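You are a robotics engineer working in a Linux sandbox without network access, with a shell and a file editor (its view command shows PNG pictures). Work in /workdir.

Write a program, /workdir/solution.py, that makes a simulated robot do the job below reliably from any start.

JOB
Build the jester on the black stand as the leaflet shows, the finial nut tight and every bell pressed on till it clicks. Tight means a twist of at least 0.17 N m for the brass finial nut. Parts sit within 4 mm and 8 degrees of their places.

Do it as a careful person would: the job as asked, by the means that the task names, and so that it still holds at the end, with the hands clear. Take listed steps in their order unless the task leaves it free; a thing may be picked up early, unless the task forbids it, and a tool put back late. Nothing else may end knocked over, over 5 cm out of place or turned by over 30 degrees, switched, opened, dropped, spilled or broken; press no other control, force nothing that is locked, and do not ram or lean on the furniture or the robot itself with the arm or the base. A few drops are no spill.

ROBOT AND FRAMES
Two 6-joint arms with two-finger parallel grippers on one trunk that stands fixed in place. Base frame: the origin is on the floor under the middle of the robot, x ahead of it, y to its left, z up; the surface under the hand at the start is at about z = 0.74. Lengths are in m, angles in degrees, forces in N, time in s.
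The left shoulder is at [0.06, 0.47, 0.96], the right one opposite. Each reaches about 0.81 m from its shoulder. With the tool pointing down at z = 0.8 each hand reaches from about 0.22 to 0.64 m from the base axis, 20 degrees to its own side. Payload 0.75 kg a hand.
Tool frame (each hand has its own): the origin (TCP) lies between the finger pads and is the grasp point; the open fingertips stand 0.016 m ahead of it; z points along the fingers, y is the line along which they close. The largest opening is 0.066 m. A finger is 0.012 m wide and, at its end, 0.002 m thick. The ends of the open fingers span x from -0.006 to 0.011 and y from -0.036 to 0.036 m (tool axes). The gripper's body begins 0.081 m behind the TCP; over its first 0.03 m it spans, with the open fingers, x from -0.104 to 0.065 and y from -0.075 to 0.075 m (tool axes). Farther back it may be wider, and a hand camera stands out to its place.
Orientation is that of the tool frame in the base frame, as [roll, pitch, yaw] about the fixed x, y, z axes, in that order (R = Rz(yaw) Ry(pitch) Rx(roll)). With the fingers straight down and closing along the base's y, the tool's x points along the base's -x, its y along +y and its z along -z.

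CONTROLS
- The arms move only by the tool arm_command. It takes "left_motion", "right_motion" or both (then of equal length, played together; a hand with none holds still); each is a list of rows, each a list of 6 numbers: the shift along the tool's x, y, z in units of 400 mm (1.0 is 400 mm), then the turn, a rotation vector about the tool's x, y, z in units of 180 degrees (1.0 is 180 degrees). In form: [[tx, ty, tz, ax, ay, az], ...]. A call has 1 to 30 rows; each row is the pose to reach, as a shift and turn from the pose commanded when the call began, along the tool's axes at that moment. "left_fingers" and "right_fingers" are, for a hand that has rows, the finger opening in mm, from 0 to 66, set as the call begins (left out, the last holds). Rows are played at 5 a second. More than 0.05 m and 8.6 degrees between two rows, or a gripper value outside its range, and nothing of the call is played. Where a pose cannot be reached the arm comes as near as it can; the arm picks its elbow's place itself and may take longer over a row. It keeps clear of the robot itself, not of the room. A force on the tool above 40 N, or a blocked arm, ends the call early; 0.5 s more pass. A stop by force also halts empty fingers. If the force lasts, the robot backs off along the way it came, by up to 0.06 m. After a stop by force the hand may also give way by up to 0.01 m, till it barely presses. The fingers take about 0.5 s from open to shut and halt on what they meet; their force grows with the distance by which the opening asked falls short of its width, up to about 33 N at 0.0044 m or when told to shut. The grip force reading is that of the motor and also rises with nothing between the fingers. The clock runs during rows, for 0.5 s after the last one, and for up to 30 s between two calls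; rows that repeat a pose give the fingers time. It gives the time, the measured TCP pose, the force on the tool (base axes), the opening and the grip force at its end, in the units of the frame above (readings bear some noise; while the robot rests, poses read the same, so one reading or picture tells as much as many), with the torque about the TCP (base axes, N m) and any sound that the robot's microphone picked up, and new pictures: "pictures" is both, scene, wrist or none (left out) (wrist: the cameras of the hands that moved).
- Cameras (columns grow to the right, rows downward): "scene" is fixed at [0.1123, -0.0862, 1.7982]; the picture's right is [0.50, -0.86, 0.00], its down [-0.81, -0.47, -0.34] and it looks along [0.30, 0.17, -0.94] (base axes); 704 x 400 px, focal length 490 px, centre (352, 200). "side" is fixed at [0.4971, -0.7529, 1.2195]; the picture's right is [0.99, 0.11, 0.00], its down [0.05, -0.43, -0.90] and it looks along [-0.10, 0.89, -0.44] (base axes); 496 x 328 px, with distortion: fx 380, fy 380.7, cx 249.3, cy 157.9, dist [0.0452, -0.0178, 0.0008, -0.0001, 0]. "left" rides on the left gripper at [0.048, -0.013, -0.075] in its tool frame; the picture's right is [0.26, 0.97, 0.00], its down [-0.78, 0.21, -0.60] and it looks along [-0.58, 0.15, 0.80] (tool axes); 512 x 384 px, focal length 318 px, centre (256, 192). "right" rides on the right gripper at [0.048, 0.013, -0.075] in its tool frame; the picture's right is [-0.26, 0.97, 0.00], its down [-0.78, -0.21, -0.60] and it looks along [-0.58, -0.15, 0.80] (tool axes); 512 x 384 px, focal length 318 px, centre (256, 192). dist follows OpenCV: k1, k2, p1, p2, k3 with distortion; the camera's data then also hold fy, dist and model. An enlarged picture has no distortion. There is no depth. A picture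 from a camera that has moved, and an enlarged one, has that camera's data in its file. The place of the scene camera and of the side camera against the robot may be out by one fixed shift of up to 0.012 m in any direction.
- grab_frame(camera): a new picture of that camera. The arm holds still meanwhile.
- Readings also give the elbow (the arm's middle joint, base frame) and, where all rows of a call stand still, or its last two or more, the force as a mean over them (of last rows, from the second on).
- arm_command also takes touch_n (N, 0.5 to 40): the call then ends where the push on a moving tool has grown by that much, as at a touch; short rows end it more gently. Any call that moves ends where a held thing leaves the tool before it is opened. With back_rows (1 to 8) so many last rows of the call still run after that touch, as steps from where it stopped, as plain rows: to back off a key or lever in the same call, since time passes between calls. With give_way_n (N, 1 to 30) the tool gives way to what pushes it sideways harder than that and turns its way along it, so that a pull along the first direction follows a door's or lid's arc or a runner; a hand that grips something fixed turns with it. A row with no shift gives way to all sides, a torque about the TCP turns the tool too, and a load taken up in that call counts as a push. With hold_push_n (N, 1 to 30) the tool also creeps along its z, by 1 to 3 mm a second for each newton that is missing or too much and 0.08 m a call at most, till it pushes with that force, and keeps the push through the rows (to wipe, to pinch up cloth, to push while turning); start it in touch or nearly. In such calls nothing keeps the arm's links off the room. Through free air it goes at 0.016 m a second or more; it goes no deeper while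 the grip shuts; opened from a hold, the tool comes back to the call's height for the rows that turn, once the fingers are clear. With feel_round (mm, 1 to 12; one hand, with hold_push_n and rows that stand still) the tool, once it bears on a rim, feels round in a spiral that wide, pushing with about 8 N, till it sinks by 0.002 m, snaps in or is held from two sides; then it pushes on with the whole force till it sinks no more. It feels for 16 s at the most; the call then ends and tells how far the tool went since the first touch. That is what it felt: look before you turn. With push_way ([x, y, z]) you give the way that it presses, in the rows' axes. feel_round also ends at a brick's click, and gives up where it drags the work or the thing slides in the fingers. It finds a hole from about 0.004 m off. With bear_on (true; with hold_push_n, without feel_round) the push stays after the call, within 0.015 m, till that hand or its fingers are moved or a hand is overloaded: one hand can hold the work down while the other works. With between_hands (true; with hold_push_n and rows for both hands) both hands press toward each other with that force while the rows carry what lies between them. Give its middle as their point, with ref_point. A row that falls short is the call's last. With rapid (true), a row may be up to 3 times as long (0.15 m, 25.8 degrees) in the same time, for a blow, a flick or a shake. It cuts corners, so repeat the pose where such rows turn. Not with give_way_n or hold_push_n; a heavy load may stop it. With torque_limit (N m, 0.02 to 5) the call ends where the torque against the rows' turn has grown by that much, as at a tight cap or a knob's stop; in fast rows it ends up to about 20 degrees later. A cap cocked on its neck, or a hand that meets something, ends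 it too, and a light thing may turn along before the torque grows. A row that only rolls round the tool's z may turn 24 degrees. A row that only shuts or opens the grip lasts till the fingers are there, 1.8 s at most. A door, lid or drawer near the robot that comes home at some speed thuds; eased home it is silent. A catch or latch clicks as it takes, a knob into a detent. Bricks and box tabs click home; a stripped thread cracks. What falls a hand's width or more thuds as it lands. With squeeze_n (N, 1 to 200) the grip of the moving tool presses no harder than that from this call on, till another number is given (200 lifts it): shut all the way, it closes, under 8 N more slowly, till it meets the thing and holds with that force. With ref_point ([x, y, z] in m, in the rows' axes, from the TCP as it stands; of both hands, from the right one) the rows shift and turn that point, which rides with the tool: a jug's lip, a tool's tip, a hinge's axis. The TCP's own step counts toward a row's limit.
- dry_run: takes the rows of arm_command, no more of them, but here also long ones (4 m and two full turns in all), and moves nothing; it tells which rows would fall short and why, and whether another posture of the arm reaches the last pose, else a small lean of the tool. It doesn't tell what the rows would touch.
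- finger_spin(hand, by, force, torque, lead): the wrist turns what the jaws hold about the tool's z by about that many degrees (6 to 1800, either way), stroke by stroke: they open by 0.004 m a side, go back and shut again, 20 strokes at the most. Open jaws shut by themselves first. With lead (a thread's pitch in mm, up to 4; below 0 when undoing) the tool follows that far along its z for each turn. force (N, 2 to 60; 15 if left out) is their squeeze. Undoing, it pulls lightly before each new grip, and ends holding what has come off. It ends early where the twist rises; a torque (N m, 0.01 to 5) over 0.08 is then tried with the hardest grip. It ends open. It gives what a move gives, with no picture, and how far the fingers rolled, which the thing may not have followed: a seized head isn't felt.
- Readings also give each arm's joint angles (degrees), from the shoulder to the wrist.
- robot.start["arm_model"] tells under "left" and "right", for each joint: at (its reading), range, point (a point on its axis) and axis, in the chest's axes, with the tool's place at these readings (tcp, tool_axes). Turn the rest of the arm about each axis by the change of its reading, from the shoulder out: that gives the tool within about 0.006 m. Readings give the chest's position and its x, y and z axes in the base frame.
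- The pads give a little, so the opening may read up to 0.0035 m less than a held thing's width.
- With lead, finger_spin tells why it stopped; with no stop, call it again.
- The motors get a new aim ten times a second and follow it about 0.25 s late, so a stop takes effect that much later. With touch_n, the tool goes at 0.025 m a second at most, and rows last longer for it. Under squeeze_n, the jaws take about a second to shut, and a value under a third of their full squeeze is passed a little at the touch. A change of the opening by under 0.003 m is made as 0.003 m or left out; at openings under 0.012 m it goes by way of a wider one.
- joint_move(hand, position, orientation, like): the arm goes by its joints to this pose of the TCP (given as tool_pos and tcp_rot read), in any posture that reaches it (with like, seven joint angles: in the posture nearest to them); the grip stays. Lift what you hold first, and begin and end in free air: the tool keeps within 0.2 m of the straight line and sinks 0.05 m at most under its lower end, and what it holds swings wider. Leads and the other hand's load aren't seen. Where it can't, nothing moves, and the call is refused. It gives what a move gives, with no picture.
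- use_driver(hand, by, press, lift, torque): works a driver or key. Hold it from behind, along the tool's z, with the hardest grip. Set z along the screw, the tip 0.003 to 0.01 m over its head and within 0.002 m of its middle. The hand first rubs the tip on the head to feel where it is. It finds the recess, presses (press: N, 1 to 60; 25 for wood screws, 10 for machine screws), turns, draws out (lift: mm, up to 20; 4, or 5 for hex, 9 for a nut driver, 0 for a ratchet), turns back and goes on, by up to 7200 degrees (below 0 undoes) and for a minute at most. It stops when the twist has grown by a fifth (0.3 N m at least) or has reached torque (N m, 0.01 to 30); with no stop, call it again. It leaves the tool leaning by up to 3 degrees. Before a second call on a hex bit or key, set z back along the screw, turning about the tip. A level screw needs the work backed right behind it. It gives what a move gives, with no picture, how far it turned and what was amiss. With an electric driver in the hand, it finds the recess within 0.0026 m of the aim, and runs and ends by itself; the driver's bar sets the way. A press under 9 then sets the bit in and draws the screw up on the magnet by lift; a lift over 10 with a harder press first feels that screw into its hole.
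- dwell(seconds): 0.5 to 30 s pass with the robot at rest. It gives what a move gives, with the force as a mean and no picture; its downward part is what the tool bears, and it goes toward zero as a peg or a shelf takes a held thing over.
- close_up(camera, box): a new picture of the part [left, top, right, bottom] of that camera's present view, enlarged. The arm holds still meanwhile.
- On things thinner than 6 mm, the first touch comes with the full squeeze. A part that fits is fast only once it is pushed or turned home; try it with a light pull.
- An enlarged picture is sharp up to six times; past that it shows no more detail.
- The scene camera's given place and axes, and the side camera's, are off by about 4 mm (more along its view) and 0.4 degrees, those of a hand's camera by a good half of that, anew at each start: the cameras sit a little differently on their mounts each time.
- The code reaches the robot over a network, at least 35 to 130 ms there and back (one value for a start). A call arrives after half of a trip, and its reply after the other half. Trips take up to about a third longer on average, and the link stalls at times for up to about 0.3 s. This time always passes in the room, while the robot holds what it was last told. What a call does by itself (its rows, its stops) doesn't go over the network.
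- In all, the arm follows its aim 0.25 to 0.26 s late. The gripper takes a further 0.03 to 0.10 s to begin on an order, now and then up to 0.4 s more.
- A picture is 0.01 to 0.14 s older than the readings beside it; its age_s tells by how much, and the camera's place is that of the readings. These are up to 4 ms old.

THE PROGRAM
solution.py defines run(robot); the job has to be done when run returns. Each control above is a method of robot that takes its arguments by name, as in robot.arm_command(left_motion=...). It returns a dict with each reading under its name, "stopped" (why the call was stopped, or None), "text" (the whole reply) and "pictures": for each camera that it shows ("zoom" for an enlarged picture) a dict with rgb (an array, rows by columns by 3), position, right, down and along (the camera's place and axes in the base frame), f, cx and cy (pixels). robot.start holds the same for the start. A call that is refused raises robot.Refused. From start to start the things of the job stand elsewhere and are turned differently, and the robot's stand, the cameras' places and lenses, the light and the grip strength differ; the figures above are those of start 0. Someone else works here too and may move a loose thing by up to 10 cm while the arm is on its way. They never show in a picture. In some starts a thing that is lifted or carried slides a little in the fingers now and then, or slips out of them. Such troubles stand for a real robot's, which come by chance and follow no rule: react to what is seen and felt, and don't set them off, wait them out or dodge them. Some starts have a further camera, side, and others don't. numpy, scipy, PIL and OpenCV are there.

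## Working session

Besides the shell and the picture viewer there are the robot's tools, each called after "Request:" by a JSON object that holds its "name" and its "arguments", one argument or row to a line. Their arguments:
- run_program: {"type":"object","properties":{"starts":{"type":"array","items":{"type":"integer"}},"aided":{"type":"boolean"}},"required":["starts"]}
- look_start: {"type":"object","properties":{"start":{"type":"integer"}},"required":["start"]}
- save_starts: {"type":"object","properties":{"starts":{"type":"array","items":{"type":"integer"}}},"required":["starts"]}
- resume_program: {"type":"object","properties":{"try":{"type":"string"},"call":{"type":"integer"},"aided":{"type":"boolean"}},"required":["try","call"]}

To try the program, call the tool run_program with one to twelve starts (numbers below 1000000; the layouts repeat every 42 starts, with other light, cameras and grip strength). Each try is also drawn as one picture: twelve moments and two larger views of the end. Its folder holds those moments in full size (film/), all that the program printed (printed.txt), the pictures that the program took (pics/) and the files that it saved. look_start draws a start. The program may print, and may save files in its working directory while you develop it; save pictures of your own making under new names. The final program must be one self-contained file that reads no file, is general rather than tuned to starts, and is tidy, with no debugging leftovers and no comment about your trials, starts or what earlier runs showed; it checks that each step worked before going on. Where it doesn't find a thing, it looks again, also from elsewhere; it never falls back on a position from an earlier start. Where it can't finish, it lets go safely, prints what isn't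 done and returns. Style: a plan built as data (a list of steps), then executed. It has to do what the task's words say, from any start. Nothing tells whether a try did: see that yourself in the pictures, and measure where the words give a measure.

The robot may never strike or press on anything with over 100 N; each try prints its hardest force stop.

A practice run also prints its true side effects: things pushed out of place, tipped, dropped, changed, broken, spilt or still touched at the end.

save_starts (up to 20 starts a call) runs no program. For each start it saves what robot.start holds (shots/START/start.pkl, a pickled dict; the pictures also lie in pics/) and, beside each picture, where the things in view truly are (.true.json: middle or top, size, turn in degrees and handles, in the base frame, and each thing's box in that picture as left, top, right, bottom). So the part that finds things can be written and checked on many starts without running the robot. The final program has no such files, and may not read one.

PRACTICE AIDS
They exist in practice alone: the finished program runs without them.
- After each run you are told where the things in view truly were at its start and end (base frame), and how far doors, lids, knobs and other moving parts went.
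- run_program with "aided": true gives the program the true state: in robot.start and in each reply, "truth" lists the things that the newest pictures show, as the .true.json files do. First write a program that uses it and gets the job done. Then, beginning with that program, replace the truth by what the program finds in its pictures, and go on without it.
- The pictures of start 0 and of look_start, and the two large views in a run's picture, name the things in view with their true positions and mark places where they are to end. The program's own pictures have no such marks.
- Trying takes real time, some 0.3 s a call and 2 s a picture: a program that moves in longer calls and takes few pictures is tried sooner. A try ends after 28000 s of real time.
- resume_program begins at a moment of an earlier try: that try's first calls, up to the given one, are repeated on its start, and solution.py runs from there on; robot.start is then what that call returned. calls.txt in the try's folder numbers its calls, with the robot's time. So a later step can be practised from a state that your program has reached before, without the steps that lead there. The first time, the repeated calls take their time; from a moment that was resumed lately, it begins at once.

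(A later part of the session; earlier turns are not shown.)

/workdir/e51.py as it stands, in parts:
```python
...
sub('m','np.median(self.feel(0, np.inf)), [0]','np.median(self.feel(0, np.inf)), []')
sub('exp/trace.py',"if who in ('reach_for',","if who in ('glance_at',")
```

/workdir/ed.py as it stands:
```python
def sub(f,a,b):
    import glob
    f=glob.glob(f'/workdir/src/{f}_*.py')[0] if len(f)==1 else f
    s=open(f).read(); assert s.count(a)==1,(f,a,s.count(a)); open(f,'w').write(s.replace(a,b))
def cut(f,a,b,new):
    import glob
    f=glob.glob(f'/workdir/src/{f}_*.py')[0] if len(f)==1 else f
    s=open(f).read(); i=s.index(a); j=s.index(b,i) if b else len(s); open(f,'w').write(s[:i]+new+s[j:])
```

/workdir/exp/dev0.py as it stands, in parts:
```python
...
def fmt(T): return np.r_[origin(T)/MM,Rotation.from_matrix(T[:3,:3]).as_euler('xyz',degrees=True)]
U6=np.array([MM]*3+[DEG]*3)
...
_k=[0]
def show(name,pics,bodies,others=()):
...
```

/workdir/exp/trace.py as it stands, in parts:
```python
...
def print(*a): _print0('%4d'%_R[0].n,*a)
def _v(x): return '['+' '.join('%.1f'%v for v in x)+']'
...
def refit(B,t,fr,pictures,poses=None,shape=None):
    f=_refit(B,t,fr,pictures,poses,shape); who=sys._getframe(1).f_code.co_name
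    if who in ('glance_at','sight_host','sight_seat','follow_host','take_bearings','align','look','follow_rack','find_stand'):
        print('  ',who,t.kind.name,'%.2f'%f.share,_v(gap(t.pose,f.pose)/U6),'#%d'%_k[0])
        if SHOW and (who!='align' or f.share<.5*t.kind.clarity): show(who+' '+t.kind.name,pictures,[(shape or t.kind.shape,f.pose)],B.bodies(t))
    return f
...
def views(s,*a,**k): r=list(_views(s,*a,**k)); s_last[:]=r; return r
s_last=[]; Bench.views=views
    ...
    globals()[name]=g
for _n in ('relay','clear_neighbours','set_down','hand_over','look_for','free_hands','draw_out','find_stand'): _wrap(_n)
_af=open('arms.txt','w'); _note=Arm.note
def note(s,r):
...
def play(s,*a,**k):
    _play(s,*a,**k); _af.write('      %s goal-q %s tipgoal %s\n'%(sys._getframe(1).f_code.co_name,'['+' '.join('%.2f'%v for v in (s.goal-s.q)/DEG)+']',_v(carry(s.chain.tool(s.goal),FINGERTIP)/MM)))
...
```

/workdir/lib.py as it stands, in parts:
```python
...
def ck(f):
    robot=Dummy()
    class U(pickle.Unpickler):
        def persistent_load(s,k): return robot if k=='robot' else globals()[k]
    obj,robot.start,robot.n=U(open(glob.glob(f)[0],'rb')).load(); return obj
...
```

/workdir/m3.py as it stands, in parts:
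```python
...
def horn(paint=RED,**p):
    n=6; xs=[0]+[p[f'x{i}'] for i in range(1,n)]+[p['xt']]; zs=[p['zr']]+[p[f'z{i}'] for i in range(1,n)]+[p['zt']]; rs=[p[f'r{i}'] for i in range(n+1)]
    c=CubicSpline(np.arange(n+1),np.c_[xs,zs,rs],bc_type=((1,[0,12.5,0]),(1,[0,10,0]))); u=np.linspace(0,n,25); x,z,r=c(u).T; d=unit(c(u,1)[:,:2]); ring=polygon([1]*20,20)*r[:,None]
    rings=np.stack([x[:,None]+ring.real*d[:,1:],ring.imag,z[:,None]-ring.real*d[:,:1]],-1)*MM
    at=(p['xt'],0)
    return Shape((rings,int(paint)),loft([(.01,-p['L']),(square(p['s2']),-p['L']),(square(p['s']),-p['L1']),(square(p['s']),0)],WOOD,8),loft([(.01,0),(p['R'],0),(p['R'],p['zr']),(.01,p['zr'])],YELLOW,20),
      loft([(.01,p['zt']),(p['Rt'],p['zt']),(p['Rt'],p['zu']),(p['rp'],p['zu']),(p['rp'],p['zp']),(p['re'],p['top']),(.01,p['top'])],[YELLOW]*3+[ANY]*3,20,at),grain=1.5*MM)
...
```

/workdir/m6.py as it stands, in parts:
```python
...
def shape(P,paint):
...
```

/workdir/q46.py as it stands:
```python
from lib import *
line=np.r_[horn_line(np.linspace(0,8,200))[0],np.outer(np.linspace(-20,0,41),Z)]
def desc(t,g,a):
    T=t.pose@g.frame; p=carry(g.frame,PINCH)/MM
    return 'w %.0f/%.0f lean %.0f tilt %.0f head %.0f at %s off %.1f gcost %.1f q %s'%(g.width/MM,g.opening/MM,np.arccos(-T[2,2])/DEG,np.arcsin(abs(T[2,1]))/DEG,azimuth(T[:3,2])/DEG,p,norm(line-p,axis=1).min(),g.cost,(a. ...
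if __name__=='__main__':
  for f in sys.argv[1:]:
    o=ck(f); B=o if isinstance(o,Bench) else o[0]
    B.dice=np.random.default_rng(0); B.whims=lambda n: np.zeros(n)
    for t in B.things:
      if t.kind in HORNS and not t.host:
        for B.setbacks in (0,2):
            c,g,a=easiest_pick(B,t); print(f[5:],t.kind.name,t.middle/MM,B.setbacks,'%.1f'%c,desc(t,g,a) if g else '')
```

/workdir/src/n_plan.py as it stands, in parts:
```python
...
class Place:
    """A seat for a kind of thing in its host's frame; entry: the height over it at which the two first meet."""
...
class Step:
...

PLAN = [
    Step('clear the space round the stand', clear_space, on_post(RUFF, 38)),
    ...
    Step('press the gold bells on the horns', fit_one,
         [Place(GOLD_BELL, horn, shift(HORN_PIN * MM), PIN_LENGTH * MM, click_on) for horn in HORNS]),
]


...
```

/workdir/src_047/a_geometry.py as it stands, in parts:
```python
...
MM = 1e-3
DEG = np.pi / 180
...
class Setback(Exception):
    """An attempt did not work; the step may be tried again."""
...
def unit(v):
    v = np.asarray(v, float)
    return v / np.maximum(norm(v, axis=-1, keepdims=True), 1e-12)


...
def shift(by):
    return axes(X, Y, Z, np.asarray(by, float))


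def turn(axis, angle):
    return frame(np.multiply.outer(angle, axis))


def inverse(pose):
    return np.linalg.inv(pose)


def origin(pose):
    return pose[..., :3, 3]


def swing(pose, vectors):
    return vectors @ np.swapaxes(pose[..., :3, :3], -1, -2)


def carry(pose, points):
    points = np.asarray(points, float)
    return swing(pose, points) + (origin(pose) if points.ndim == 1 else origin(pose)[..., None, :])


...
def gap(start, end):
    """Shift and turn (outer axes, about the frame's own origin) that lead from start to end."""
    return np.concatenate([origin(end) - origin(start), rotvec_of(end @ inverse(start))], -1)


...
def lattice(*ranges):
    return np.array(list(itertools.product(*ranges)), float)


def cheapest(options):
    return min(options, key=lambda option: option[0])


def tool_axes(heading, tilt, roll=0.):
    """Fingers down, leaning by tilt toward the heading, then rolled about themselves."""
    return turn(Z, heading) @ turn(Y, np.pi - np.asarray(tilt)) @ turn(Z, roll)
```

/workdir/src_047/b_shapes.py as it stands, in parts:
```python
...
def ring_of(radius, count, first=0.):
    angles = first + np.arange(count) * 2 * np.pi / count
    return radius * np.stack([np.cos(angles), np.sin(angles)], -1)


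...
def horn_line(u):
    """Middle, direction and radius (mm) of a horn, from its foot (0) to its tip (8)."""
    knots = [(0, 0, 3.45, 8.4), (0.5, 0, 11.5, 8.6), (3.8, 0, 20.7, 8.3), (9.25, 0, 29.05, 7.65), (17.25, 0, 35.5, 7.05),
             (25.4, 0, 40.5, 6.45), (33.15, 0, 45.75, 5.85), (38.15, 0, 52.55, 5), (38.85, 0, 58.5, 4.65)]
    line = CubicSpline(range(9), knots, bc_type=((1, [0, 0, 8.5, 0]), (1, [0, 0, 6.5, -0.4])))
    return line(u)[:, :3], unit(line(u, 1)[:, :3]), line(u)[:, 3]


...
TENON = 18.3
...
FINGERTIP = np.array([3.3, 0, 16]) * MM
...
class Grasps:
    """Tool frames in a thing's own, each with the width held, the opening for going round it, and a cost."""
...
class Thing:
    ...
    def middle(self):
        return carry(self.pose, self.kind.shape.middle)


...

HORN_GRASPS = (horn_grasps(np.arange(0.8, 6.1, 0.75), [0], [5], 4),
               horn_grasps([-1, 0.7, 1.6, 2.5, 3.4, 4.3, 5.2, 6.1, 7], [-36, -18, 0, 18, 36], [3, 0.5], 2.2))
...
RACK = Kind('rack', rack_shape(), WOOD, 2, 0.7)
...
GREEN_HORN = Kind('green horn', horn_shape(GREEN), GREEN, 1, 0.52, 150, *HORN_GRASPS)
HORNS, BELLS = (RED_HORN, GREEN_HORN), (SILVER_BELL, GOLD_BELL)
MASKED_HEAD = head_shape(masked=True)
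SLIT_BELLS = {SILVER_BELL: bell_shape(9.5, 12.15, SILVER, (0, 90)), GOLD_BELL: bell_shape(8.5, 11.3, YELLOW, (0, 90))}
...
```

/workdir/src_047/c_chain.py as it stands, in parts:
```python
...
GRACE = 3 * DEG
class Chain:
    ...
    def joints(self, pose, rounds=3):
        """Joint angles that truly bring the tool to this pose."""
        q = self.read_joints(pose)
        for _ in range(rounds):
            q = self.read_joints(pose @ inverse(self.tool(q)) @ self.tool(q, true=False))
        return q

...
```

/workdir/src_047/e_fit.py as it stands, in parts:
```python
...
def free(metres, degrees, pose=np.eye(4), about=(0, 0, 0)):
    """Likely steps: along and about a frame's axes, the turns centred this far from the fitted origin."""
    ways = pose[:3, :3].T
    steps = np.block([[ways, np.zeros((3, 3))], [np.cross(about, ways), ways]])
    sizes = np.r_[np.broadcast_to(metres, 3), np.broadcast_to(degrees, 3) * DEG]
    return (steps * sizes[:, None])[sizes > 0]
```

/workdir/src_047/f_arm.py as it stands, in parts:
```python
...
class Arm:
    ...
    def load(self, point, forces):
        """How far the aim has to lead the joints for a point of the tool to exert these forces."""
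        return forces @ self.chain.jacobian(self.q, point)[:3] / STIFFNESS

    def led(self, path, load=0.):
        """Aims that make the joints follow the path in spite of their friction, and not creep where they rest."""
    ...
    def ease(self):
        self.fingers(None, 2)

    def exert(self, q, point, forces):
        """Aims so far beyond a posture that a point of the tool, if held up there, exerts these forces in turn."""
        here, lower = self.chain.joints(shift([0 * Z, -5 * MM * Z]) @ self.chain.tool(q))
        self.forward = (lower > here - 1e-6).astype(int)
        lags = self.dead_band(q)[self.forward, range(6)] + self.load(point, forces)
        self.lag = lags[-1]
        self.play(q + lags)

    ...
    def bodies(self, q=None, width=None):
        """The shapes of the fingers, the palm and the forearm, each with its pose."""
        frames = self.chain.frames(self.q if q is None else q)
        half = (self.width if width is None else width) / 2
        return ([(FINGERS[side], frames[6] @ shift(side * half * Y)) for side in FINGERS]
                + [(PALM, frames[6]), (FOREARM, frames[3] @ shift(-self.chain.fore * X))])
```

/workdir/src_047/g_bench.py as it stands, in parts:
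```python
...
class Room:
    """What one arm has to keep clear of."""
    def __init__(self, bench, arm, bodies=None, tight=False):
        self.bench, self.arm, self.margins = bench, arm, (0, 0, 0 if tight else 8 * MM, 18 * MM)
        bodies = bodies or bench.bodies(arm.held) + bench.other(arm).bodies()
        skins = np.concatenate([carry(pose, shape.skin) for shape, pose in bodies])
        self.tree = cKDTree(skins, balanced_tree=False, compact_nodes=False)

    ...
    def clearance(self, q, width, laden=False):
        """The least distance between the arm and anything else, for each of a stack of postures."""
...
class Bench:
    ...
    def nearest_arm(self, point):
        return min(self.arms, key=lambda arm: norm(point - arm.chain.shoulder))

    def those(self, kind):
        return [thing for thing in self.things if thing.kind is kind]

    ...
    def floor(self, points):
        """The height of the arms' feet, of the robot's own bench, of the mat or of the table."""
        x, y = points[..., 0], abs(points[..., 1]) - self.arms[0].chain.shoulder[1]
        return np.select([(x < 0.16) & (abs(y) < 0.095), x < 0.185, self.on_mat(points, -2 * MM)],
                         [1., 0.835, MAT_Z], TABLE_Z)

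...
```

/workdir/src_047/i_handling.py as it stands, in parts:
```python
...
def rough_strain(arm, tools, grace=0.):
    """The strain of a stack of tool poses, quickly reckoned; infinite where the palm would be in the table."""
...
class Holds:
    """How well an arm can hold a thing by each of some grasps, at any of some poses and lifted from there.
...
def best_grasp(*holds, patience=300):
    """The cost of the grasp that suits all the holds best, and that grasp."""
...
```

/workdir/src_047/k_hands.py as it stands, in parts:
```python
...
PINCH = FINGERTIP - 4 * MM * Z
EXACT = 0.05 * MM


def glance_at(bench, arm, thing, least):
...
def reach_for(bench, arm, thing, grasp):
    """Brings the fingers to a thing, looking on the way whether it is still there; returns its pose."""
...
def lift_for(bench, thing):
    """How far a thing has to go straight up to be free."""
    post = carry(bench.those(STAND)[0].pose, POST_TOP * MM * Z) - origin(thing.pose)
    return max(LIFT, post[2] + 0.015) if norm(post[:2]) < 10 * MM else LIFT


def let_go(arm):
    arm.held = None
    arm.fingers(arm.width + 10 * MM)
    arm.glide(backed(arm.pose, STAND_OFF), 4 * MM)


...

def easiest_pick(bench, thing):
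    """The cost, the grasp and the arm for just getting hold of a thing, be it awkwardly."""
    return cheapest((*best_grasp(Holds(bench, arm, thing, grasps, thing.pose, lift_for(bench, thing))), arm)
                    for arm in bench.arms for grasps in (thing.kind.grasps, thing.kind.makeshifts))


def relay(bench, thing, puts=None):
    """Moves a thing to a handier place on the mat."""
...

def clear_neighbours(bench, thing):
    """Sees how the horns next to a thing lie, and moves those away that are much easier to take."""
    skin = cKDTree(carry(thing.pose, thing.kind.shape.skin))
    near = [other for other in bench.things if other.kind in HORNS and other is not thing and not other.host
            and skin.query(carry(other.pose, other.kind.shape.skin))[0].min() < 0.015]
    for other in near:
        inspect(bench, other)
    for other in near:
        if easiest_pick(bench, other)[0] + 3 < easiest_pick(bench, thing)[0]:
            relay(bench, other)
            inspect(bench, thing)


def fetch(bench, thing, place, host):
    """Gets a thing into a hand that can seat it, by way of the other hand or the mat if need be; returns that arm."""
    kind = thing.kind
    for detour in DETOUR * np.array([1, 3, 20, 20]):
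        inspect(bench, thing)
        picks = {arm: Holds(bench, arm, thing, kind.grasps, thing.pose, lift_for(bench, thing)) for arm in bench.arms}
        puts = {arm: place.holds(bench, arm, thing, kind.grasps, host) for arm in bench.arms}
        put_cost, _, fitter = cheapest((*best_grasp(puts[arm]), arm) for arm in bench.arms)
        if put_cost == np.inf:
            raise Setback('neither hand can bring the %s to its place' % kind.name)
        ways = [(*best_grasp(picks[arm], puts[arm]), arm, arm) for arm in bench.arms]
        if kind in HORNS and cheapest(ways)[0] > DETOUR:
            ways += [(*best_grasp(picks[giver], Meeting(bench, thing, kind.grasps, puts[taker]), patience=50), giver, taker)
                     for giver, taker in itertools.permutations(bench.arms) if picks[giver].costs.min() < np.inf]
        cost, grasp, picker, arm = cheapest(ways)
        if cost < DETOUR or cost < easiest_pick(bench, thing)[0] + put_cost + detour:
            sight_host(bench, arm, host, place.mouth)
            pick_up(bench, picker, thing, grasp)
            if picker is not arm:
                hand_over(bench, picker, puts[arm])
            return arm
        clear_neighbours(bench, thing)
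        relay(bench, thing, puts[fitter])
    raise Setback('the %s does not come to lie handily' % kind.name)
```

```bash
cd /workdir && python3 - <<'E'
from ed import *
sub('b','''HORN_GRASPS = (horn''','''def horn_straddles():
    """The fingertips standing on the two flanks of a horn that lies flat."""
    u, *angles = lattice([1.5, 2.5, 3.5], [-90, 90], range(0, 360, 10), range(0, 56, 5), [0, 180]).T
    side, heading, lean, flip = np.array(angles) * DEG
    middles, ways, radii = horn_line(u)
    tips = shift(middles * MM) @ turn(X, side) @ shift(np.outer(0.75 * MM * radii, Z)) @ tool_axes(heading, lean, flip)
    corners = FINGERTIP + np.outer(4.5 * MM * np.cos(flip) * (lean > 0), X)
    across = np.maximum(norm(np.cross(tips[:, :3, 1], ways), axis=1), 0.5)
    openings = 1.3 * MM * radii / across
    return Grasps(tips @ shift(-corners), openings, openings, across ** -2 + 0.3 * (u - 2.5) ** 2)[across > 0.55]


STRADDLES = horn_straddles()
HORN_GRASPS = (horn''')
sub('k','''def easiest_pick(bench, thing):
    """The cost, the grasp and the arm for just getting hold of a thing, be it awkwardly."""
    return cheapest((*best_grasp(Holds(bench, arm, thing, grasps, thing.pose, lift_for(bench, thing))), arm)
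''','''def easiest_pick(bench, thing, moved=0 * Z):
    """The cost, the grasp and the arm for just getting hold of a thing, be it awkwardly."""
    pose, lift = shift(moved) @ thing.pose, lift_for(bench, thing)
    return cheapest((*best_grasp(Holds(bench, arm, thing, grasps, pose, lift)), arm)
''')
sub('k','''def clear_neighbours(bench, thing):
    """Sees how the horns next to a thing lie, and moves those away that are much easier to take."""''','''def clear_neighbours(bench, thing, within):
    """Sees how the horns near a thing lie, and moves those away that are much easier to take."""''')
sub('k',"[0].min() < 0.015]","[0].min() < within]")
sub('k','''def fetch(''','''def drag_ways(bench, horn):
    """The shifts over free ground that bring a lying horn within easier reach."""
    spine = carry(horn.pose, np.r_[[-TENON * Z], horn_line(np.arange(9))[0]] * MM)
    others = cKDTree(np.concatenate([carry(pose, shape.skin) for shape, pose in bench.bodies(horn)]))
    least = min(11 * MM, others.query(spine)[0].min() - MM)
    for step in swing(bench.mat, np.c_[ring_of(DRAG / 12, 16), [0] * 16]):
        spines = spine + np.arange(1, 13)[:, None, None] * step
        free_at = (others.query(spines)[0] > least) & (bench.floor(spines) <= bench.floor(spine))
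        way = np.cumprod(free_at.all(1)).sum() * step
        if min(norm(horn.middle + way - arm.chain.shoulder) - norm(horn.middle - arm.chain.shoulder)
               for arm in [bench.nearest_arm(horn.middle)]) < -0.015:
            yield way


def drag(bench, horn):
    """Draws a horn along under the fingertips to where it is easier to take; tells whether there was a way."""
    arm, options = bench.nearest_arm(horn.middle), [(np.inf, None, None)]
    for way in drag_ways(bench, horn):
        poses = shift(np.outer([0, 0.25, 0.5, 1], way)) @ horn.pose
        cost, straddle = best_grasp(*[Holds(bench, arm, horn, STRADDLES, pose, 0) for pose in poses])
        if cost < np.inf:
            options.append((cost / 8 + easiest_pick(bench, horn, way)[0], straddle, way))
    cost, straddle, way = cheapest(options)
    if cost < np.inf:
        reach_for(bench, arm, horn, straddle)
        start = arm.pose
        arm.exert(arm.q, FINGERTIP, np.outer([-3, -6, -6], Z))
        arm.play(arm.led(arm.line(shift(way) @ start, 30), arm.load(FINGERTIP, 2 * unit(way) - 6 * Z)))
        horn.pose = shift(origin(arm.pose - start) * [1, 1, 0]) @ horn.pose
        arm.ease()
        let_go(arm)
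    return cost < np.inf


def make_handier(bench, thing, puts):
    clear_neighbours(bench, thing, 0.015)
    if thing.kind in HORNS and easiest_pick(bench, thing)[0] > 7.5 + bench.setbacks:
        clear_neighbours(bench, thing, DRAG / 2)
        if drag(bench, thing):
            return
    relay(bench, thing, puts)


def fetch(''')
sub('k','''        clear_neighbours(bench, thing)
        relay(bench, thing, puts[fitter])
''','''        make_handier(bench, thing, puts[fitter])
''')
sub('k','''EXACT = 0.05 * MM
''','''EXACT = 0.05 * MM
DRAG = 0.18
''')
sub('exp/trace.py',"'relay',","'relay','drag',")
E
cat > q52.py <<'E'
from q46 import *
for f in sys.argv[1:]:
    B=ck(f); B.dice=np.random.default_rng(0); B.setbacks=0
    hs=[t for t in B.things if t.kind in HORNS and not t.host]
    cs={t:easiest_pick(B,t)[0] for t in hs}
    for t in hs:
        print(f,t.kind.name,t.middle/MM,'flat %.2f'%t.pose[2,1],cs[t])
        if cs[t]<5: B.things.remove(t)
    for t in hs:
        if cs[t]<5: continue
        arm=B.nearest_arm(t.middle); t0=time.time()
        for way in drag_ways(B,t):
            poses = shift(np.outer([0, 0.25, 0.5, 1], way)) @ t.pose
            c,g=best_grasp(*[Holds(B, arm, t, STRADDLES, pose, 0) for pose in poses])
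            print('  ',t.kind.name,way/MM,'%.1f'%c,('%.1f'%easiest_pick(B,t,way)[0],desc(t,g,arm)) if g else '')
        print(time.time()-t0)
E
(python3 q52.py runs/047_start170/ck_1362.pkl > o1.txt & python3 q52.py runs/047_start64/ck_0770.pkl > o2.txt; wait); cat o1.txt o2.txt
```

```text
runs/047_start170/ck_1362.pkl green horn [ 707.85 -183.42  750.9 ] flat -1.00 3.6523741661537565
runs/047_start170/ck_1362.pkl red horn [688.07 -63.14 747.61] flat 1.00 inf
   red horn [  -1.57 -179.99    0.  ] inf 
0.11367368698120117
runs/047_start64/ck_0770.pkl red horn [ 691.07 -138.99  747.88] flat 0.01 2.3481849100895733
runs/047_start64/ck_0770.pkl green horn [ 662.03 -219.28  756.04] flat 1.00 4.1388081420219756
runs/047_start64/ck_0770.pkl red horn [645.35 -66.72 756.2 ] flat 1.00 7.843913052585818
runs/047_start64/ck_0770.pkl green horn [637.26  30.59 756.04] flat 1.00 inf
   red horn [-10.51 -28.1    0.  ] 8.9 ('12.8', 'w 14/14 lean 41 tilt 3 head 37 at [ 1.52 12.35 16.84] off 12.4 gcost 2.0 q [ 33.  65.  45.   4.  30. -15.]')
   red horn [   6.28 -179.89    0.  ] 7.4 ('2.7', 'w 14/14 lean 41 tilt 3 head 37 at [ 1.52 12.35 16.84] off 12.4 gcost 2.0 q [ 33.  65.  45.   4.  30. -15.]')
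9.538503885269165
   green horn [ 52.53 140.5    0.  ] inf 
   green horn [ -6.28 179.89   0.  ] inf 
0.4651327133178711
```

```bash
cd /workdir && cat > q53.py <<'E'
from q46 import *
B=ck('runs/047_start170/ck_1410s.pkl'); B.setbacks=0; a=B.arms[1]; R=B.those(RACK)[0]
t=[t for t in B.things if t.kind in HORNS and not t.host and 'red' in t.kind.name][0]
def parts(q,w,R):
    out=[]
    for sh,po in a.bodies(q,w):
        p=carry(inverse(R.pose)@po,np.r_[sh.skin,sh.points]); d=abs(p-[0,0,.012])-[.05,.11,.012]; sd=norm(np.maximum(d,0),axis=1)+np.minimum(d.max(1),0); k=sd.argmin()
        out.append('%.1f %s'%(sd[k]/MM,(np.r_[sh.skin,sh.points][k]/MM).round()))
    return out
for q in ([26.70,58.00,61.54,47.13,21.18,152.42],[26.91,60.87,56.52,44.40,22.05,155.62],[27.03,62.96,52.20,41.36,23.14,159.22],[27.01,62.66,52.85,42.11,22.48,158.72],[27.51,67.54,42.77,36.04,25.59,165.75],[28,69,43,36,25,165]):
    print(parts(np.array(q)*DEG,.036,R))
for B,name in ((B,'red'),(ck('runs/047_start64/ck_0770.pkl'),'green')):
  a=B.arms[1]; R=B.those(RACK)[0]; t=[t for t in B.things if t.kind in HORNS and not t.host and name in t.kind.name][-1]; print(t.middle)
  for a in B.arms:
    s=rough_strain(a,t.pose@STRADDLES.frame,GRACE)
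    for k in np.argsort(s)[:12]:
        if s[k]<np.inf: g=STRADDLES[k]; print('%.1f'%s[k],desc(t,g,a),parts(a.chain.joints(t.pose@g.frame),g.opening,R)[2:], Room(B,a,B.bodies(t)).clearance(a.chain.joints(t.pose@g.frame),g.opening)/MM)
E
python3 q53.py
```

```text
['15.4 [-22.  18. -38.]', '19.7 [-10.  -2.  -6.]', '7.4 [-99.  22. -99.]', '126.8 [290.  28. -30.]']
['18.7 [-24.  11. -45.]', '21.8 [-14.  -4. -17.]', '2.8 [-99.  22. -99.]', '121.3 [290.  28. -30.]']
['24.4 [-24.   7. -45.]', '26.5 [-17.  -4. -25.]', '2.7 [-99.  22. -99.]', '120.3 [290.  28. -30.]']
['24.6 [-24.   7. -45.]', '27.1 [-17.  -4. -25.]', '2.7 [-99.  22. -99.]', '120.3 [290.  28. -30.]']
['35.8 [-25.   7. -52.]', '35.4 [-22.  -8. -38.]', '2.6 [-99.  22. -99.]', '118.2 [290.  28. -30.]']
['22.3 [-23.   7. -58.]', '16.0 [-22.  -8. -38.]', '-11.8 [-94.  22. -96.]', '102.8 [290.  28. -30.]']
[ 0.69 -0.06  0.75]
1.7 w 17/17 lean 53 tilt 4 head 29 at [ 1.9  12.42 15.87] off 12.4 gcost 2.7 q [ 34.  68.  47. -18.  13.  20.] ['-9.2 [ 62.  22. -72.]', '96.1 [290.   0. -30.]'] -7.51076154657786
1.9 w 14/14 lean 52 tilt 5 head 38 at [ 1.88 12.42 15.86] off 12.4 gcost 2.0 q [ 31.  68.  46.  23.  15. -28.] ['-8.0 [ 62.  22. -72.]', '97.8 [290.  28. -30.]'] -6.970951925619789
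2.5 w 13/13 lean 56 tilt 5 head 49 at [ 1.94 12.38 15.33] off 12.4 gcost 1.6 q [ 28.  69.  46.  60.  20. -72.] ['-11.4 [ 64.  26. -83.]', '86.0 [290.  28. -30.]'] -6.515683147931742
2.6 w 14/14 lean 52 tilt 5 head 38 at [ 1.88 12.42 15.86] off 12.4 gcost 2.0 q [ 31.  68.  48.  25.  14. 149.] ['-11.9 [ -82.  -19. -100.]', '93.2 [290.  28. -30.]'] -8.65055825942073
3.4 w 17/17 lean 48 tilt 4 head 28 at [ 1.64 12.41 16.32] off 12.4 gcost 2.7 q [  34.   69.   42.  -11.   21. -167.] ['-12.0 [-99.  14. -98.]', '104.0 [290.  14. -30.]'] -7.219997703849678
3.5 w 14/14 lean 47 tilt 5 head 37 at [ 1.7  12.41 16.35] off 12.4 gcost 2.0 q [ 31.  70.  41.  12.  23. 162.] ['-11.8 [-98.  -4. -96.]', '105.6 [290.  28. -30.]'] -7.4123379836617005
[0.64 0.03 0.76]
1.3 w 14/14 lean 49 tilt 4 head -34 at [ 1.88 12.42 15.86] off 12.4 gcost 2.0 q [-40.  63.  52.  12.  16. -23.] ['44.8 [ 27. -72. -74.]', '173.6 [290. -28. -30.]'] -16.573065479580123
1.3 w 17/17 lean 49 tilt 4 head -44 at [ 1.9  12.42 15.87] off 12.4 gcost 2.7 q [-37.  63.  52. -23.  15.  20.] ['54.6 [ 23. -76. -74.]', '182.9 [290. -35. -22.]'] -7.31909702387994
1.4 w 17/17 lean 49 tilt 4 head -34 at [ 6.27 12.01 24.93] off 12.0 gcost 2.7 q [-39.  65.  48.   9.  17. -19.] ['44.9 [ 27. -72. -74.]', '171.0 [290. -35. -22.]'] -16.778250779751126
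1.6 w 13/13 lean 53 tilt 3 head -23 at [ 1.94 12.38 15.33] off 12.4 gcost 1.6 q [-43.  64.  53.  53.  18. -70.] ['33.7 [ 27. -72. -74.]', '163.1 [290. -28. -30.]'] -17.473173905362632
1.6 w 13/13 lean 48 tilt 3 head -24 at [ 1.85 12.42 15.85] off 12.4 gcost 1.6 q [-42.  65.  48.  33.  23. -50.] ['40.7 [ 27. -72. -74.]', '162.7 [290. -28. -30.]'] -16.88536271431188
1.6 w 17/17 lean 44 tilt 4 head -45 at [ 1.64 12.41 16.32] off 12.4 gcost 2.7 q [-37.  66.  45. -15.  25.  12.] ['58.5 [ 23. -76. -74.]', '182.6 [290. -35. -22.]'] -3.2102586177325816
1.7 w 14/14 lean 44 tilt 4 head -34 at [ 1.7  12.41 16.35] off 12.4 gcost 2.0 q [-39.  66.  44.   5.  25. -15.] ['50.2 [ 27. -72. -74.]', '172.8 [290. -28. -30.]'] -12.905474238211402
1.7 w 14/14 lean 53 tilt 3 head -23 at [ 6.33 11.97 24.41] off 12.0 gcost 1.8 q [-42.  65.  50.  49.  18. -65.] ['32.9 [ 27. -72. -74.]', '158.6 [290. -28. -30.]'] -17.478861741498747
1.9 w 13/13 lean 53 tilt 3 head -23 at [ 1.94 12.38 15.33] off 12.4 gcost 1.6 q [-43.  64.  55.  56.  17. 106.] ['34.8 [-19.  72. -74.]', '163.2 [290. -28. -30.]'] -15.559427505095098
2.0 w 14/14 lean 48 tilt 3 head -24 at [ 6.24 12.01 24.93] off 12.0 gcost 1.8 q [-41.  67.  44.  30.  24. -46.] ['39.8 [ 27. -72. -74.]', '158.8 [290. -28. -30.]'] -17.53317728088524
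2.0 w 14/14 lean 53 tilt 3 head -23 at [ 6.33 11.97 24.41] off 12.0 gcost 1.8 q [-42.  65.  52.  52.  17. 111.] ['33.9 [-19.  72. -74.]', '158.5 [290. -28. -30.]'] -17.16858746552439
2.0 w 13/13 lean 48 tilt 3 head -24 at [ 1.85 12.42 15.85] off 12.4 gcost 1.6 q [-42.  65.  50.  35.  22. 128.] ['41.7 [-19.  72. -74.]', '162.7 [290. -28. -30.]'] -16.631591973795484
```

```bash
cd /workdir && python3 - <<'E'
from ed import *
sub('b','''STRADDLES = horn_straddles()
HORN_GRASPS''','''def rack_straddles():
    """The open fingertips standing on the top of the rack, to either side of its middle."""
    tools = tool_axes(*lattice(range(0, 360, 30), range(0, 21, 5), [0, 180]).T * DEG)
    tools = shift(25 * MM * Z) @ tools[abs(tools[:, 0, 1]) > 0.4] @ shift(-FINGERTIP)
    return Grasps(tools, *np.outer([0.06, 0.06, 1], np.ones(len(tools))))


HORN_GRASPS''')
sub('b','MASKED_HEAD = ','STRADDLES = {RACK: rack_straddles(), **dict.fromkeys(HORNS, horn_straddles())}\nMASKED_HEAD = ')
sub('k','''def easiest_pick(bench, thing, moved=0 * Z):
    """The cost, the grasp and the arm for just getting hold of a thing, be it awkwardly."""
    pose, lift = shift(moved) @ thing.pose, lift_for(bench, thing)
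    return cheapest((*best_grasp(Holds(bench, arm, thing, grasps, pose, lift)), arm)
''','''def easiest_pick(bench, thing):
    """The cost, the grasp and the arm for just getting hold of a thing, be it awkwardly."""
    return cheapest((*best_grasp(Holds(bench, arm, thing, grasps, thing.pose, lift_for(bench, thing))), arm)
''')
cut('k','def drag_ways','def fetch(','''def free_ways(bench, thing, length):
    """Shifts to all sides that take a lying thing over free and level ground, so far at most."""
    skin = carry(thing.pose, thing.kind.shape.skin)
    others = cKDTree(np.concatenate([carry(pose, shape.skin) for shape, pose in bench.bodies(thing)]))

    def is_free(way):
        return (others.query(skin + way, distance_upper_bound=4 * MM)[0].min() == np.inf
                and np.mean(skin[:, 2] < bench.floor(skin + way) - 4 * MM) < 0.05
                and bench.floor(thing.middle + 1.3 * way) == bench.floor(thing.middle))

    for side in swing(bench.mat, np.c_[ring_of(1, 16), [0] * 16]):
        ways = list(itertools.takewhile(is_free, np.outer(np.arange(0.015, length + 0.02, 0.015), side)))
        yield from ways[1:-1][-1:]


def straddle_for(bench, thing, way):
    """How the nearer hand can bear on a thing all along a way; None if it cannot."""
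    arm, poses = bench.nearest_arm(thing.middle), shift(np.outer([0, 0.25, 0.5, 1], way)) @ thing.pose
    return best_grasp(*[Holds(bench, arm, thing, STRADDLES[thing.kind], pose, 0) for pose in poses])[1]


def drag(bench, thing, way):
    """Draws a lying thing along under the pressed fingertips, and sees how far it has followed."""
    arm, straddle = bench.nearest_arm(thing.middle), straddle_for(bench, thing, way)
    if not straddle:
        raise Setback('the fingers cannot get at the %s' % thing.kind.name)
    start, push = reach_for(bench, arm, thing, straddle), 12 if thing.kind is RACK else 6
    end = shift(way) @ arm.pose
    arm.exert(arm.q, FINGERTIP, np.outer([-0.5, -1, -1], push * Z))
    arm.play(arm.led(arm.line(end, 30), arm.load(FINGERTIP, push * (0.4 * unit(way) - Z))))
    thing.pose = shift(way) @ start
    arm.ease()
    let_go(arm)
    poses = shift(np.outer(np.linspace(0, 1.2, 16), way)) @ start
    thing.pose = bench.refit(thing, free([5 * MM, 5 * MM, 0], [0, 0, 5]), bench.views(arm, thing)[0], poses).pose


def drag_clear(bench, horn):
    """Drags a horn that is hard to take, or the rack before it, whichever helps more; tells whether either does."""
    options = [(easiest_pick(bench, horn)[0], None, None)]
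    for thing in [horn] + bench.those(RACK):
        pose = thing.pose
        for way in list(free_ways(bench, thing, 0.18 if thing is horn else 0.105)):
            if straddle_for(bench, thing, way):
                thing.pose = shift(way) @ pose
                options.append((easiest_pick(bench, horn)[0] + 2 + 5 * norm(way), thing, way))
                thing.pose = pose
    _, thing, way = cheapest(options)
    if thing:
        thing.lay = thing.pose if thing.lay is None else thing.lay
        drag(bench, thing, way)
    return bool(thing)


def make_handier(bench, thing, puts):
    clear_neighbours(bench, thing, 0.015)
    if thing.kind in HORNS and easiest_pick(bench, thing)[0] > 7.5 + bench.setbacks:
        clear_neighbours(bench, thing, 0.09)
        if drag_clear(bench, thing):
            return
    relay(bench, thing, puts)


''')
sub('k','DRAG = 0.18\n','')
sub('g','0 if tight else 8 * MM','(4 if tight else 8) * MM')
sub('n','''PLAN = [''','''def put_back(bench, place, rack):
    """Drags the rack to where it stood, if it has been dragged away."""
    def is_away():
        return rack.lay is not None and norm(origin(rack.lay - rack.pose)) > 0.02

    if is_away():
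        drag(bench, rack, origin(rack.lay - rack.pose))
    if is_away():
        raise Setback('the rack is not back in its place')


PLAN = [''')
sub('n','''for horn in HORNS]),
]''','''for horn in HORNS]),
    Step('leave the rack where it stood', put_back, [Place(RACK, RACK, np.eye(4), 0)]),
]''')
sub('exp/trace.py',"'relay','drag',","'relay','drag_clear',")
sub('exp/trace.py',"_af=open(","""_dg=drag
def drag(B,t,w):
    p=t.pose; print('  drag',t.kind.name,_v(w/MM)); _dg(B,t,w); print('   dragged',_v(gap(p,t.pose)/U6),'#%d'%_k[0]); show('drag',s_last[0],[t.body],B.bodies(t))
_af=open(""")
E
sed -n '/^def cheapest/,/^def /p' src/a_geometry.py
cat > q52.py <<'E'
from q46 import *
import lib
def drag(B,t,w):
    g=straddle_for(B,t,w); print('  DRAG',t.kind.name,w/MM,desc(t,g,B.nearest_arm(t.middle))); t.pose=shift(w)@t.pose
lib.drag=drag
for f in sys.argv[1:]:
    B=ck(f); B.dice=np.random.default_rng(0); B.setbacks=0
    hs=[t for t in B.things if t.kind in HORNS and not t.host]
    cs={t:easiest_pick(B,t)[0] for t in hs}
    for t in hs:
        print(f,t.kind.name,t.middle/MM,'flat %.2f'%t.pose[2,1],cs[t])
        if cs[t]<5: B.things.remove(t)
    for t in hs:
        if cs[t]<5: continue
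        for _ in range(3):
            t0=time.time(); c=easiest_pick(B,t)[0]; print(t.kind.name,c)
            if c<7.5 or not drag_clear(B,t): break
            print('  time',time.time()-t0)
        B.things.remove(t)
E
(python3 q52.py runs/047_start170/ck_1362.pkl 'runs/046_start128/ck_1[2-4]*s.pkl' > o1.txt 2>&1 & python3 q52.py runs/047_start64/ck_0770.pkl > o2.txt 2>&1; wait); cat o1.txt o2.txt
```

```text
def cheapest(options):
    return min(options, key=lambda option: option[0])


def tool_axes(heading, tilt, roll=0.):
runs/047_start170/ck_1362.pkl green horn [ 707.85 -183.42  750.9 ] flat -1.00 3.6523741661537565
runs/047_start170/ck_1362.pkl red horn [688.07 -63.14 747.61] flat 1.00 inf
red horn inf
  DRAG rack [-75.     0.65   0.  ] w 60/60 lean 20 tilt 0 head 30 at [ 1.18  0.68 28.76] off 6.2 gcost 1.0 q [30. 46. 73. -0. 40.  5.]
  time 7.731327533721924
red horn 22.070665357214747
  DRAG red horn [  -1.57 -179.99    0.  ] w 13/13 lean 56 tilt 5 head 48 at [ 1.94 12.38 15.33] off 12.4 gcost 1.6 q [ 28.  69.  46.  60.  20. -72.]
  time 5.536219596862793
red horn 3.755368192496941
runs/046_start128/ck_1[2-4]*s.pkl green horn [ 689.73 -188.66  750.13] flat -1.00 4.048930882697947
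runs/046_start128/ck_1[2-4]*s.pkl red horn [684.73 -71.59 754.5 ] flat 0.83 inf
red horn inf
runs/047_start64/ck_0770.pkl red horn [ 691.07 -138.99  747.88] flat 0.01 2.3481849100895733
runs/047_start64/ck_0770.pkl green horn [ 662.03 -219.28  756.04] flat 1.00 4.1388081420219756
runs/047_start64/ck_0770.pkl red horn [645.35 -66.72 756.2 ] flat 1.00 7.843913052585818
runs/047_start64/ck_0770.pkl green horn [637.26  30.59 756.04] flat 1.00 inf
red horn 7.843913052585818
  DRAG red horn [   4.71 -134.92    0.  ] w 14/14 lean 41 tilt 3 head 37 at [ 1.52 12.35 16.84] off 12.4 gcost 2.0 q [ 33.  65.  45.   4.  30. -15.]
  time 28.108826637268066
red horn 3.186951361524424
green horn inf
  DRAG rack [ 56.2  -21.01   0.  ] w 60/60 lean 20 tilt 0 head 32 at [ 1.18  0.68 28.76] off 6.2 gcost 1.0 q [35. 51. 64. -3. 46.  2.]
  time 31.626302003860474
green horn 5.313930111346462
```

```bash
cd /workdir && python3 - <<'E'
from ed import *
cut('b','def horn_straddles','HORN_GRASPS = (','''def straddles(thing):
    """Ways to stand the fingertips on the two flanks of a horn, or to either side of the middle of the rack's top."""
    u, heading, lean, flip = lattice([1.5, 2.5, 3.5], range(0, 360, 10), range(5, 56, 5), [0, 180]).T
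    corners = FINGERTIP + np.outer(np.cos(flip * DEG), 4.5 * MM * X)
    tools = tool_axes(heading * DEG, lean * DEG, flip * DEG) @ shift(-corners)
    middles, ways, radii = horn_line(u)
    across = np.maximum(norm(np.cross(tools[:, :3, 1], swing(thing.pose, ways)), axis=1), 0.5)
    tops, openings = carry(thing.pose, middles * MM) + np.outer(0.75 * MM * radii, Z), 1.3 * MM * radii / across
    if thing.kind is RACK:
        tops[:], openings[:], across[:] = carry(thing.pose, 24 * MM * Z), 0.06, 1
    costs = across ** -2 + lean * DEG + 0.3 * (u - 2.5) ** 2
    return Grasps(inverse(thing.pose) @ shift(tops) @ tools, openings, openings, costs)[across > 0.55]


''')
sub('b','STRADDLES = {RACK: rack_straddles(), **dict.fromkeys(HORNS, horn_straddles())}\n','')
sub('k','STRADDLES[thing.kind]','straddles(thing)')
sub('k','thing.middle + 1.3 * way','thing.middle + way + 0.04 * unit(way)')
sub('k','''    options = [(easiest_pick(bench, horn)[0], None, None)]
''','''    def hardship():
        return min(easiest_pick(bench, horn)[0], 20 if straddle_for(bench, horn, 0 * Z) else np.inf)

    options = [(hardship(), None, None)]
''')
sub('k','(easiest_pick(bench, horn)[0] + 2 + 5','(hardship() + 2 + 5')
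E
(python3 q52.py runs/047_start170/ck_1362.pkl 'runs/046_start128/ck_1[2-4]*s.pkl' > o1.txt 2>&1 & python3 q52.py runs/047_start64/ck_0770.pkl > o2.txt 2>&1; wait); cat o1.txt o2.txt; ls runs/046_start128 | grep "ck_1.*pkl$" | tr '\n' ' '; ls -d runs/*_start{2,44,86,128,170} | tail
```

```text
runs/047_start170/ck_1362.pkl green horn [ 707.85 -183.42  750.9 ] flat -1.00 3.6523741661537565
runs/047_start170/ck_1362.pkl red horn [688.07 -63.14 747.61] flat 1.00 inf
red horn inf
  DRAG rack [-52.57  53.49   0.  ] w 60/60 lean 20 tilt 0 head 30 at [-2.47 -1.45 29.3 ] off 9.7 gcost 1.3 q [30. 47. 72.  0. 41.  5.]
  time 19.75794506072998
red horn inf
  DRAG red horn [  -1.57 -179.99    0.  ] w 15/15 lean 50 tilt 0 head 40 at [ 0.79 12.37 15.88] off 12.4 gcost 3.0 q [ 30.  69.  42.  22.  20. -23.]
  time 11.896111726760864
red horn 3.755368192496941
runs/046_start128/ck_1[2-4]*s.pkl green horn [ 689.73 -188.66  750.13] flat -1.00 4.048930882697947
runs/046_start128/ck_1[2-4]*s.pkl red horn [684.73 -71.59 754.5 ] flat 0.83 inf
red horn inf
runs/047_start64/ck_0770.pkl red horn [ 691.07 -138.99  747.88] flat 0.01 2.3481849100895733
runs/047_start64/ck_0770.pkl green horn [ 662.03 -219.28  756.04] flat 1.00 4.1388081420219756
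runs/047_start64/ck_0770.pkl red horn [645.35 -66.72 756.2 ] flat 1.00 7.843913052585818
runs/047_start64/ck_0770.pkl green horn [637.26  30.59 756.04] flat 1.00 inf
red horn 7.843913052585818
  DRAG red horn [   5.23 -149.91    0.  ] w 15/15 lean 40 tilt 0 head 40 at [ 0.73 12.32 16.75] off 12.4 gcost 2.8 q [ 32.  66.  42.   7.  33. -15.]
  time 42.40251684188843
red horn 2.7587605163637434
green horn inf
  DRAG rack [ 54.85 -51.15   0.  ] w 60/60 lean 30 tilt 0 head 30 at [-1.67 -0.89 29.71] off 9.2 gcost 1.5 q [35. 47. 75. -8. 29.  8.]
  time 40.902645111083984
green horn 5.313930111346462
ck_1132.pkl ck_1233.pkl ck_1368.pkl ck_1386s.pkl ck_1398s.pkl ck_1422s.pkl ck_1449s.pkl ck_1474s.pkl ck_1486s.pkl ck_1498s.pkl ck_1510s.pkl ck_1522s.pkl ck_1534s.pkl ck_1546s.pkl runs/017_start2
runs/018_start2
runs/033_start2
runs/036_start2
runs/038_start44
runs/039_start2
runs/039_start44
runs/040_start86
runs/046_start128
runs/047_start170
```

```bash
cd /workdir && cat > q54.py <<'E'
from q46 import *
for f in ['runs/046_start128/ck_1386s.pkl','runs/046_start128/ck_1474s.pkl']:
    B=ck(f); B.dice=np.random.default_rng(0); B.setbacks=0
    for t in list(B.things):
        if not t.host: print(t.kind.name,t.middle/MM)
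        if t.kind is GREEN_HORN and not t.host: B.things.remove(t)
    t=[t for t in B.things if t.kind in HORNS and not t.host][0]; R=B.those(RACK)[0]; P=R.pose; a=B.arms[1]; print(fmt(t.pose),fmt(B.mat))
    for w in list(free_ways(B,R,.105))+[-.3*X]:
        g=straddle_for(B,R,w); R.pose=shift(w)@P; h=straddle_for(B,t,0*Z); print(w/MM,bool(g),h and desc(t,h,a)); R.pose=P
    print(list(free_ways(B,t,.18)))
    S=straddles(t); s=rough_strain(a,t.pose@S.frame,GRACE); print(np.sort(s)[:10])
E
python3 q54.py
```

```text
rack [ 563.85 -179.6   761.01]
leaflet [812.76 100.07 870.  ]
stand [510.98  72.39 827.09]
green horn [ 689.73 -188.66  750.13]
red horn [684.54 -71.67 754.52]
gold bell [ 398.68 -289.05  759.17]
gold bell [385.99 130.57 759.27]
gold bell [ 456.76 -305.86  759.25]
gold bell [ 359.45 -261.09  759.72]
[700.86 -96.15 753.41 110.56 -27.81 171.7 ] [503.32  71.23 749.     0.     0.    -1.  ]
[30.   -0.52  0.  ] True None
[27.91 11.    0.  ] True None
[21.58 20.84  0.  ] True None
[23.92 55.02  0.  ] True None
[ 0.79 44.99  0.  ] True None
[-16.49  41.87   0.  ] True None
[-52.1   53.95   0.  ] True None
[-96.29  41.87   0.  ] True None
[-74.99   1.31   0.  ] True None
[-27.91 -11.     0.  ] True None
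[-21.58 -20.84   0.  ] True None
[-35.89 -82.54   0.  ] True None
[ -1.57 -89.99   0.  ] True None
[ 38.48 -97.69   0.  ] True None
[ 52.1  -53.95   0.  ] True None
[ 41.27 -17.94   0.  ] True None
[-300.   -0.   -0.] True None
[array([0.03, 0.01, 0.  ]), array([0.02, 0.02, 0.  ]), array([0.03, 0.07, 0.  ]), array([0.  , 0.18, 0.  ]), array([-0.  , -0.18,  0.  ]), array([ 0.07, -0.17,  0.  ]), array([ 0.13, -0.13,  0.  ]), array([ 0.03, -0.01,  0.  ])]
[inf inf inf inf inf inf inf inf inf inf]
rack [ 563.85 -179.6   761.01]
leaflet [812.76 100.07 870.  ]
stand [510.98  72.39 827.09]
green horn [ 689.73 -188.66  750.13]
red horn [688.86 -72.04 747.31]
gold bell [ 398.68 -289.05  759.17]
gold bell [385.99 130.57 759.27]
gold bell [ 456.76 -305.86  759.25]
gold bell [ 359.45 -261.09  759.72]
[ 707.05  -95.14  748.82   89.79    5.1  -179.2 ] [503.32  71.23 749.     0.     0.    -1.  ]
[30.   -0.52  0.  ] True None
[27.91 11.    0.  ] True None
[32.37 31.26  0.  ] True None
[23.92 55.02  0.  ] True None
[ 0.79 44.99  0.  ] True None
[-16.49  41.87   0.  ] True None
[-52.1   53.95   0.  ] True None
[-96.29  41.87   0.  ] True None
[-74.99   1.31   0.  ] True None
[-27.91 -11.     0.  ] True None
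[-21.58 -20.84   0.  ] True None
[-35.89 -82.54   0.  ] True None
[ -1.57 -89.99   0.  ] True None
[ 38.48 -97.69   0.  ] True None
[ 52.1  -53.95   0.  ] True None
[ 41.27 -17.94   0.  ] True None
[-300.   -0.   -0.] True None
[array([0.02, 0.02, 0.  ]), array([0.02, 0.06, 0.  ]), array([0.  , 0.18, 0.  ]), array([-0.  , -0.18,  0.  ]), array([ 0.07, -0.17,  0.  ]), array([ 0.03, -0.03,  0.  ])]
[inf inf inf inf inf inf inf inf inf inf]
```

```bash
cd /workdir && python3 - <<'E'
from ed import *
sub('b','lattice([1.5, 2.5, 3.5], range(0, 360, 10), range(5, 56, 5), [0, 180])','lattice(np.arange(0.5, 7), range(0, 360, 10), range(5, 61, 5), [0, 180])')
sub('b','costs)[across > 0.55]','costs)')
E
(python3 q52.py runs/047_start170/ck_1362.pkl 'runs/046_start128/ck_1386s.pkl' > o1.txt 2>&1 & python3 q52.py runs/046_start128/ck_1474s.pkl > o2.txt 2>&1; wait); cat o1.txt o2.txt; for d in 038_start44 039_start2 039_start44 040_start86; do grep -h "inspect red" runs/$d/log.txt | tail -2; done
```

```text
runs/047_start170/ck_1362.pkl green horn [ 707.85 -183.42  750.9 ] flat -1.00 3.6523741661537565
runs/047_start170/ck_1362.pkl red horn [688.07 -63.14 747.61] flat 1.00 inf
red horn inf
  DRAG rack [-52.57  53.49   0.  ] w 60/60 lean 20 tilt 0 head 30 at [-2.47 -1.45 29.3 ] off 9.7 gcost 1.3 q [30. 47. 72.  0. 41.  5.]
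  time 30.814421892166138
red horn inf
  DRAG red horn [  -1.57 -179.99    0.  ] w 13/13 lean 45 tilt 0 head 30 at [-1.24 12.31  7.79] off 12.4 gcost 3.4 q [32. 69. 39. -3. 26.  9.]
  time 19.49494194984436
red horn 3.755368192496941
runs/046_start128/ck_1386s.pkl green horn [ 689.73 -188.66  750.13] flat -1.00 4.0511105465242006
runs/046_start128/ck_1386s.pkl red horn [684.54 -71.67 754.52] flat 0.83 inf
red horn inf
runs/046_start128/ck_1474s.pkl green horn [ 689.73 -188.66  750.13] flat -1.00 4.048216996216361
runs/046_start128/ck_1474s.pkl red horn [688.86 -72.04 747.31] flat 1.00 inf
red horn inf
1496    inspect red horn 0.63 [691.4 -68.2 747.2] moved 0.3 tilt 90 #275
1509    inspect red horn 0.56 [689.0 -112.2 747.6] moved 0.1 tilt 73 #277
1425    inspect red horn 0.61 [690.5 -91.8 747.6] moved 0.3 tilt 90 #232
1437    inspect red horn 0.65 [697.1 -49.7 751.2] moved 0.2 tilt 87 #233
1549    inspect red horn 0.67 [712.8 -99.8 747.1] moved 0.2 tilt 90 #228
1562    inspect red horn 0.66 [712.9 -99.8 746.8] moved 0.3 tilt 90 #229
```

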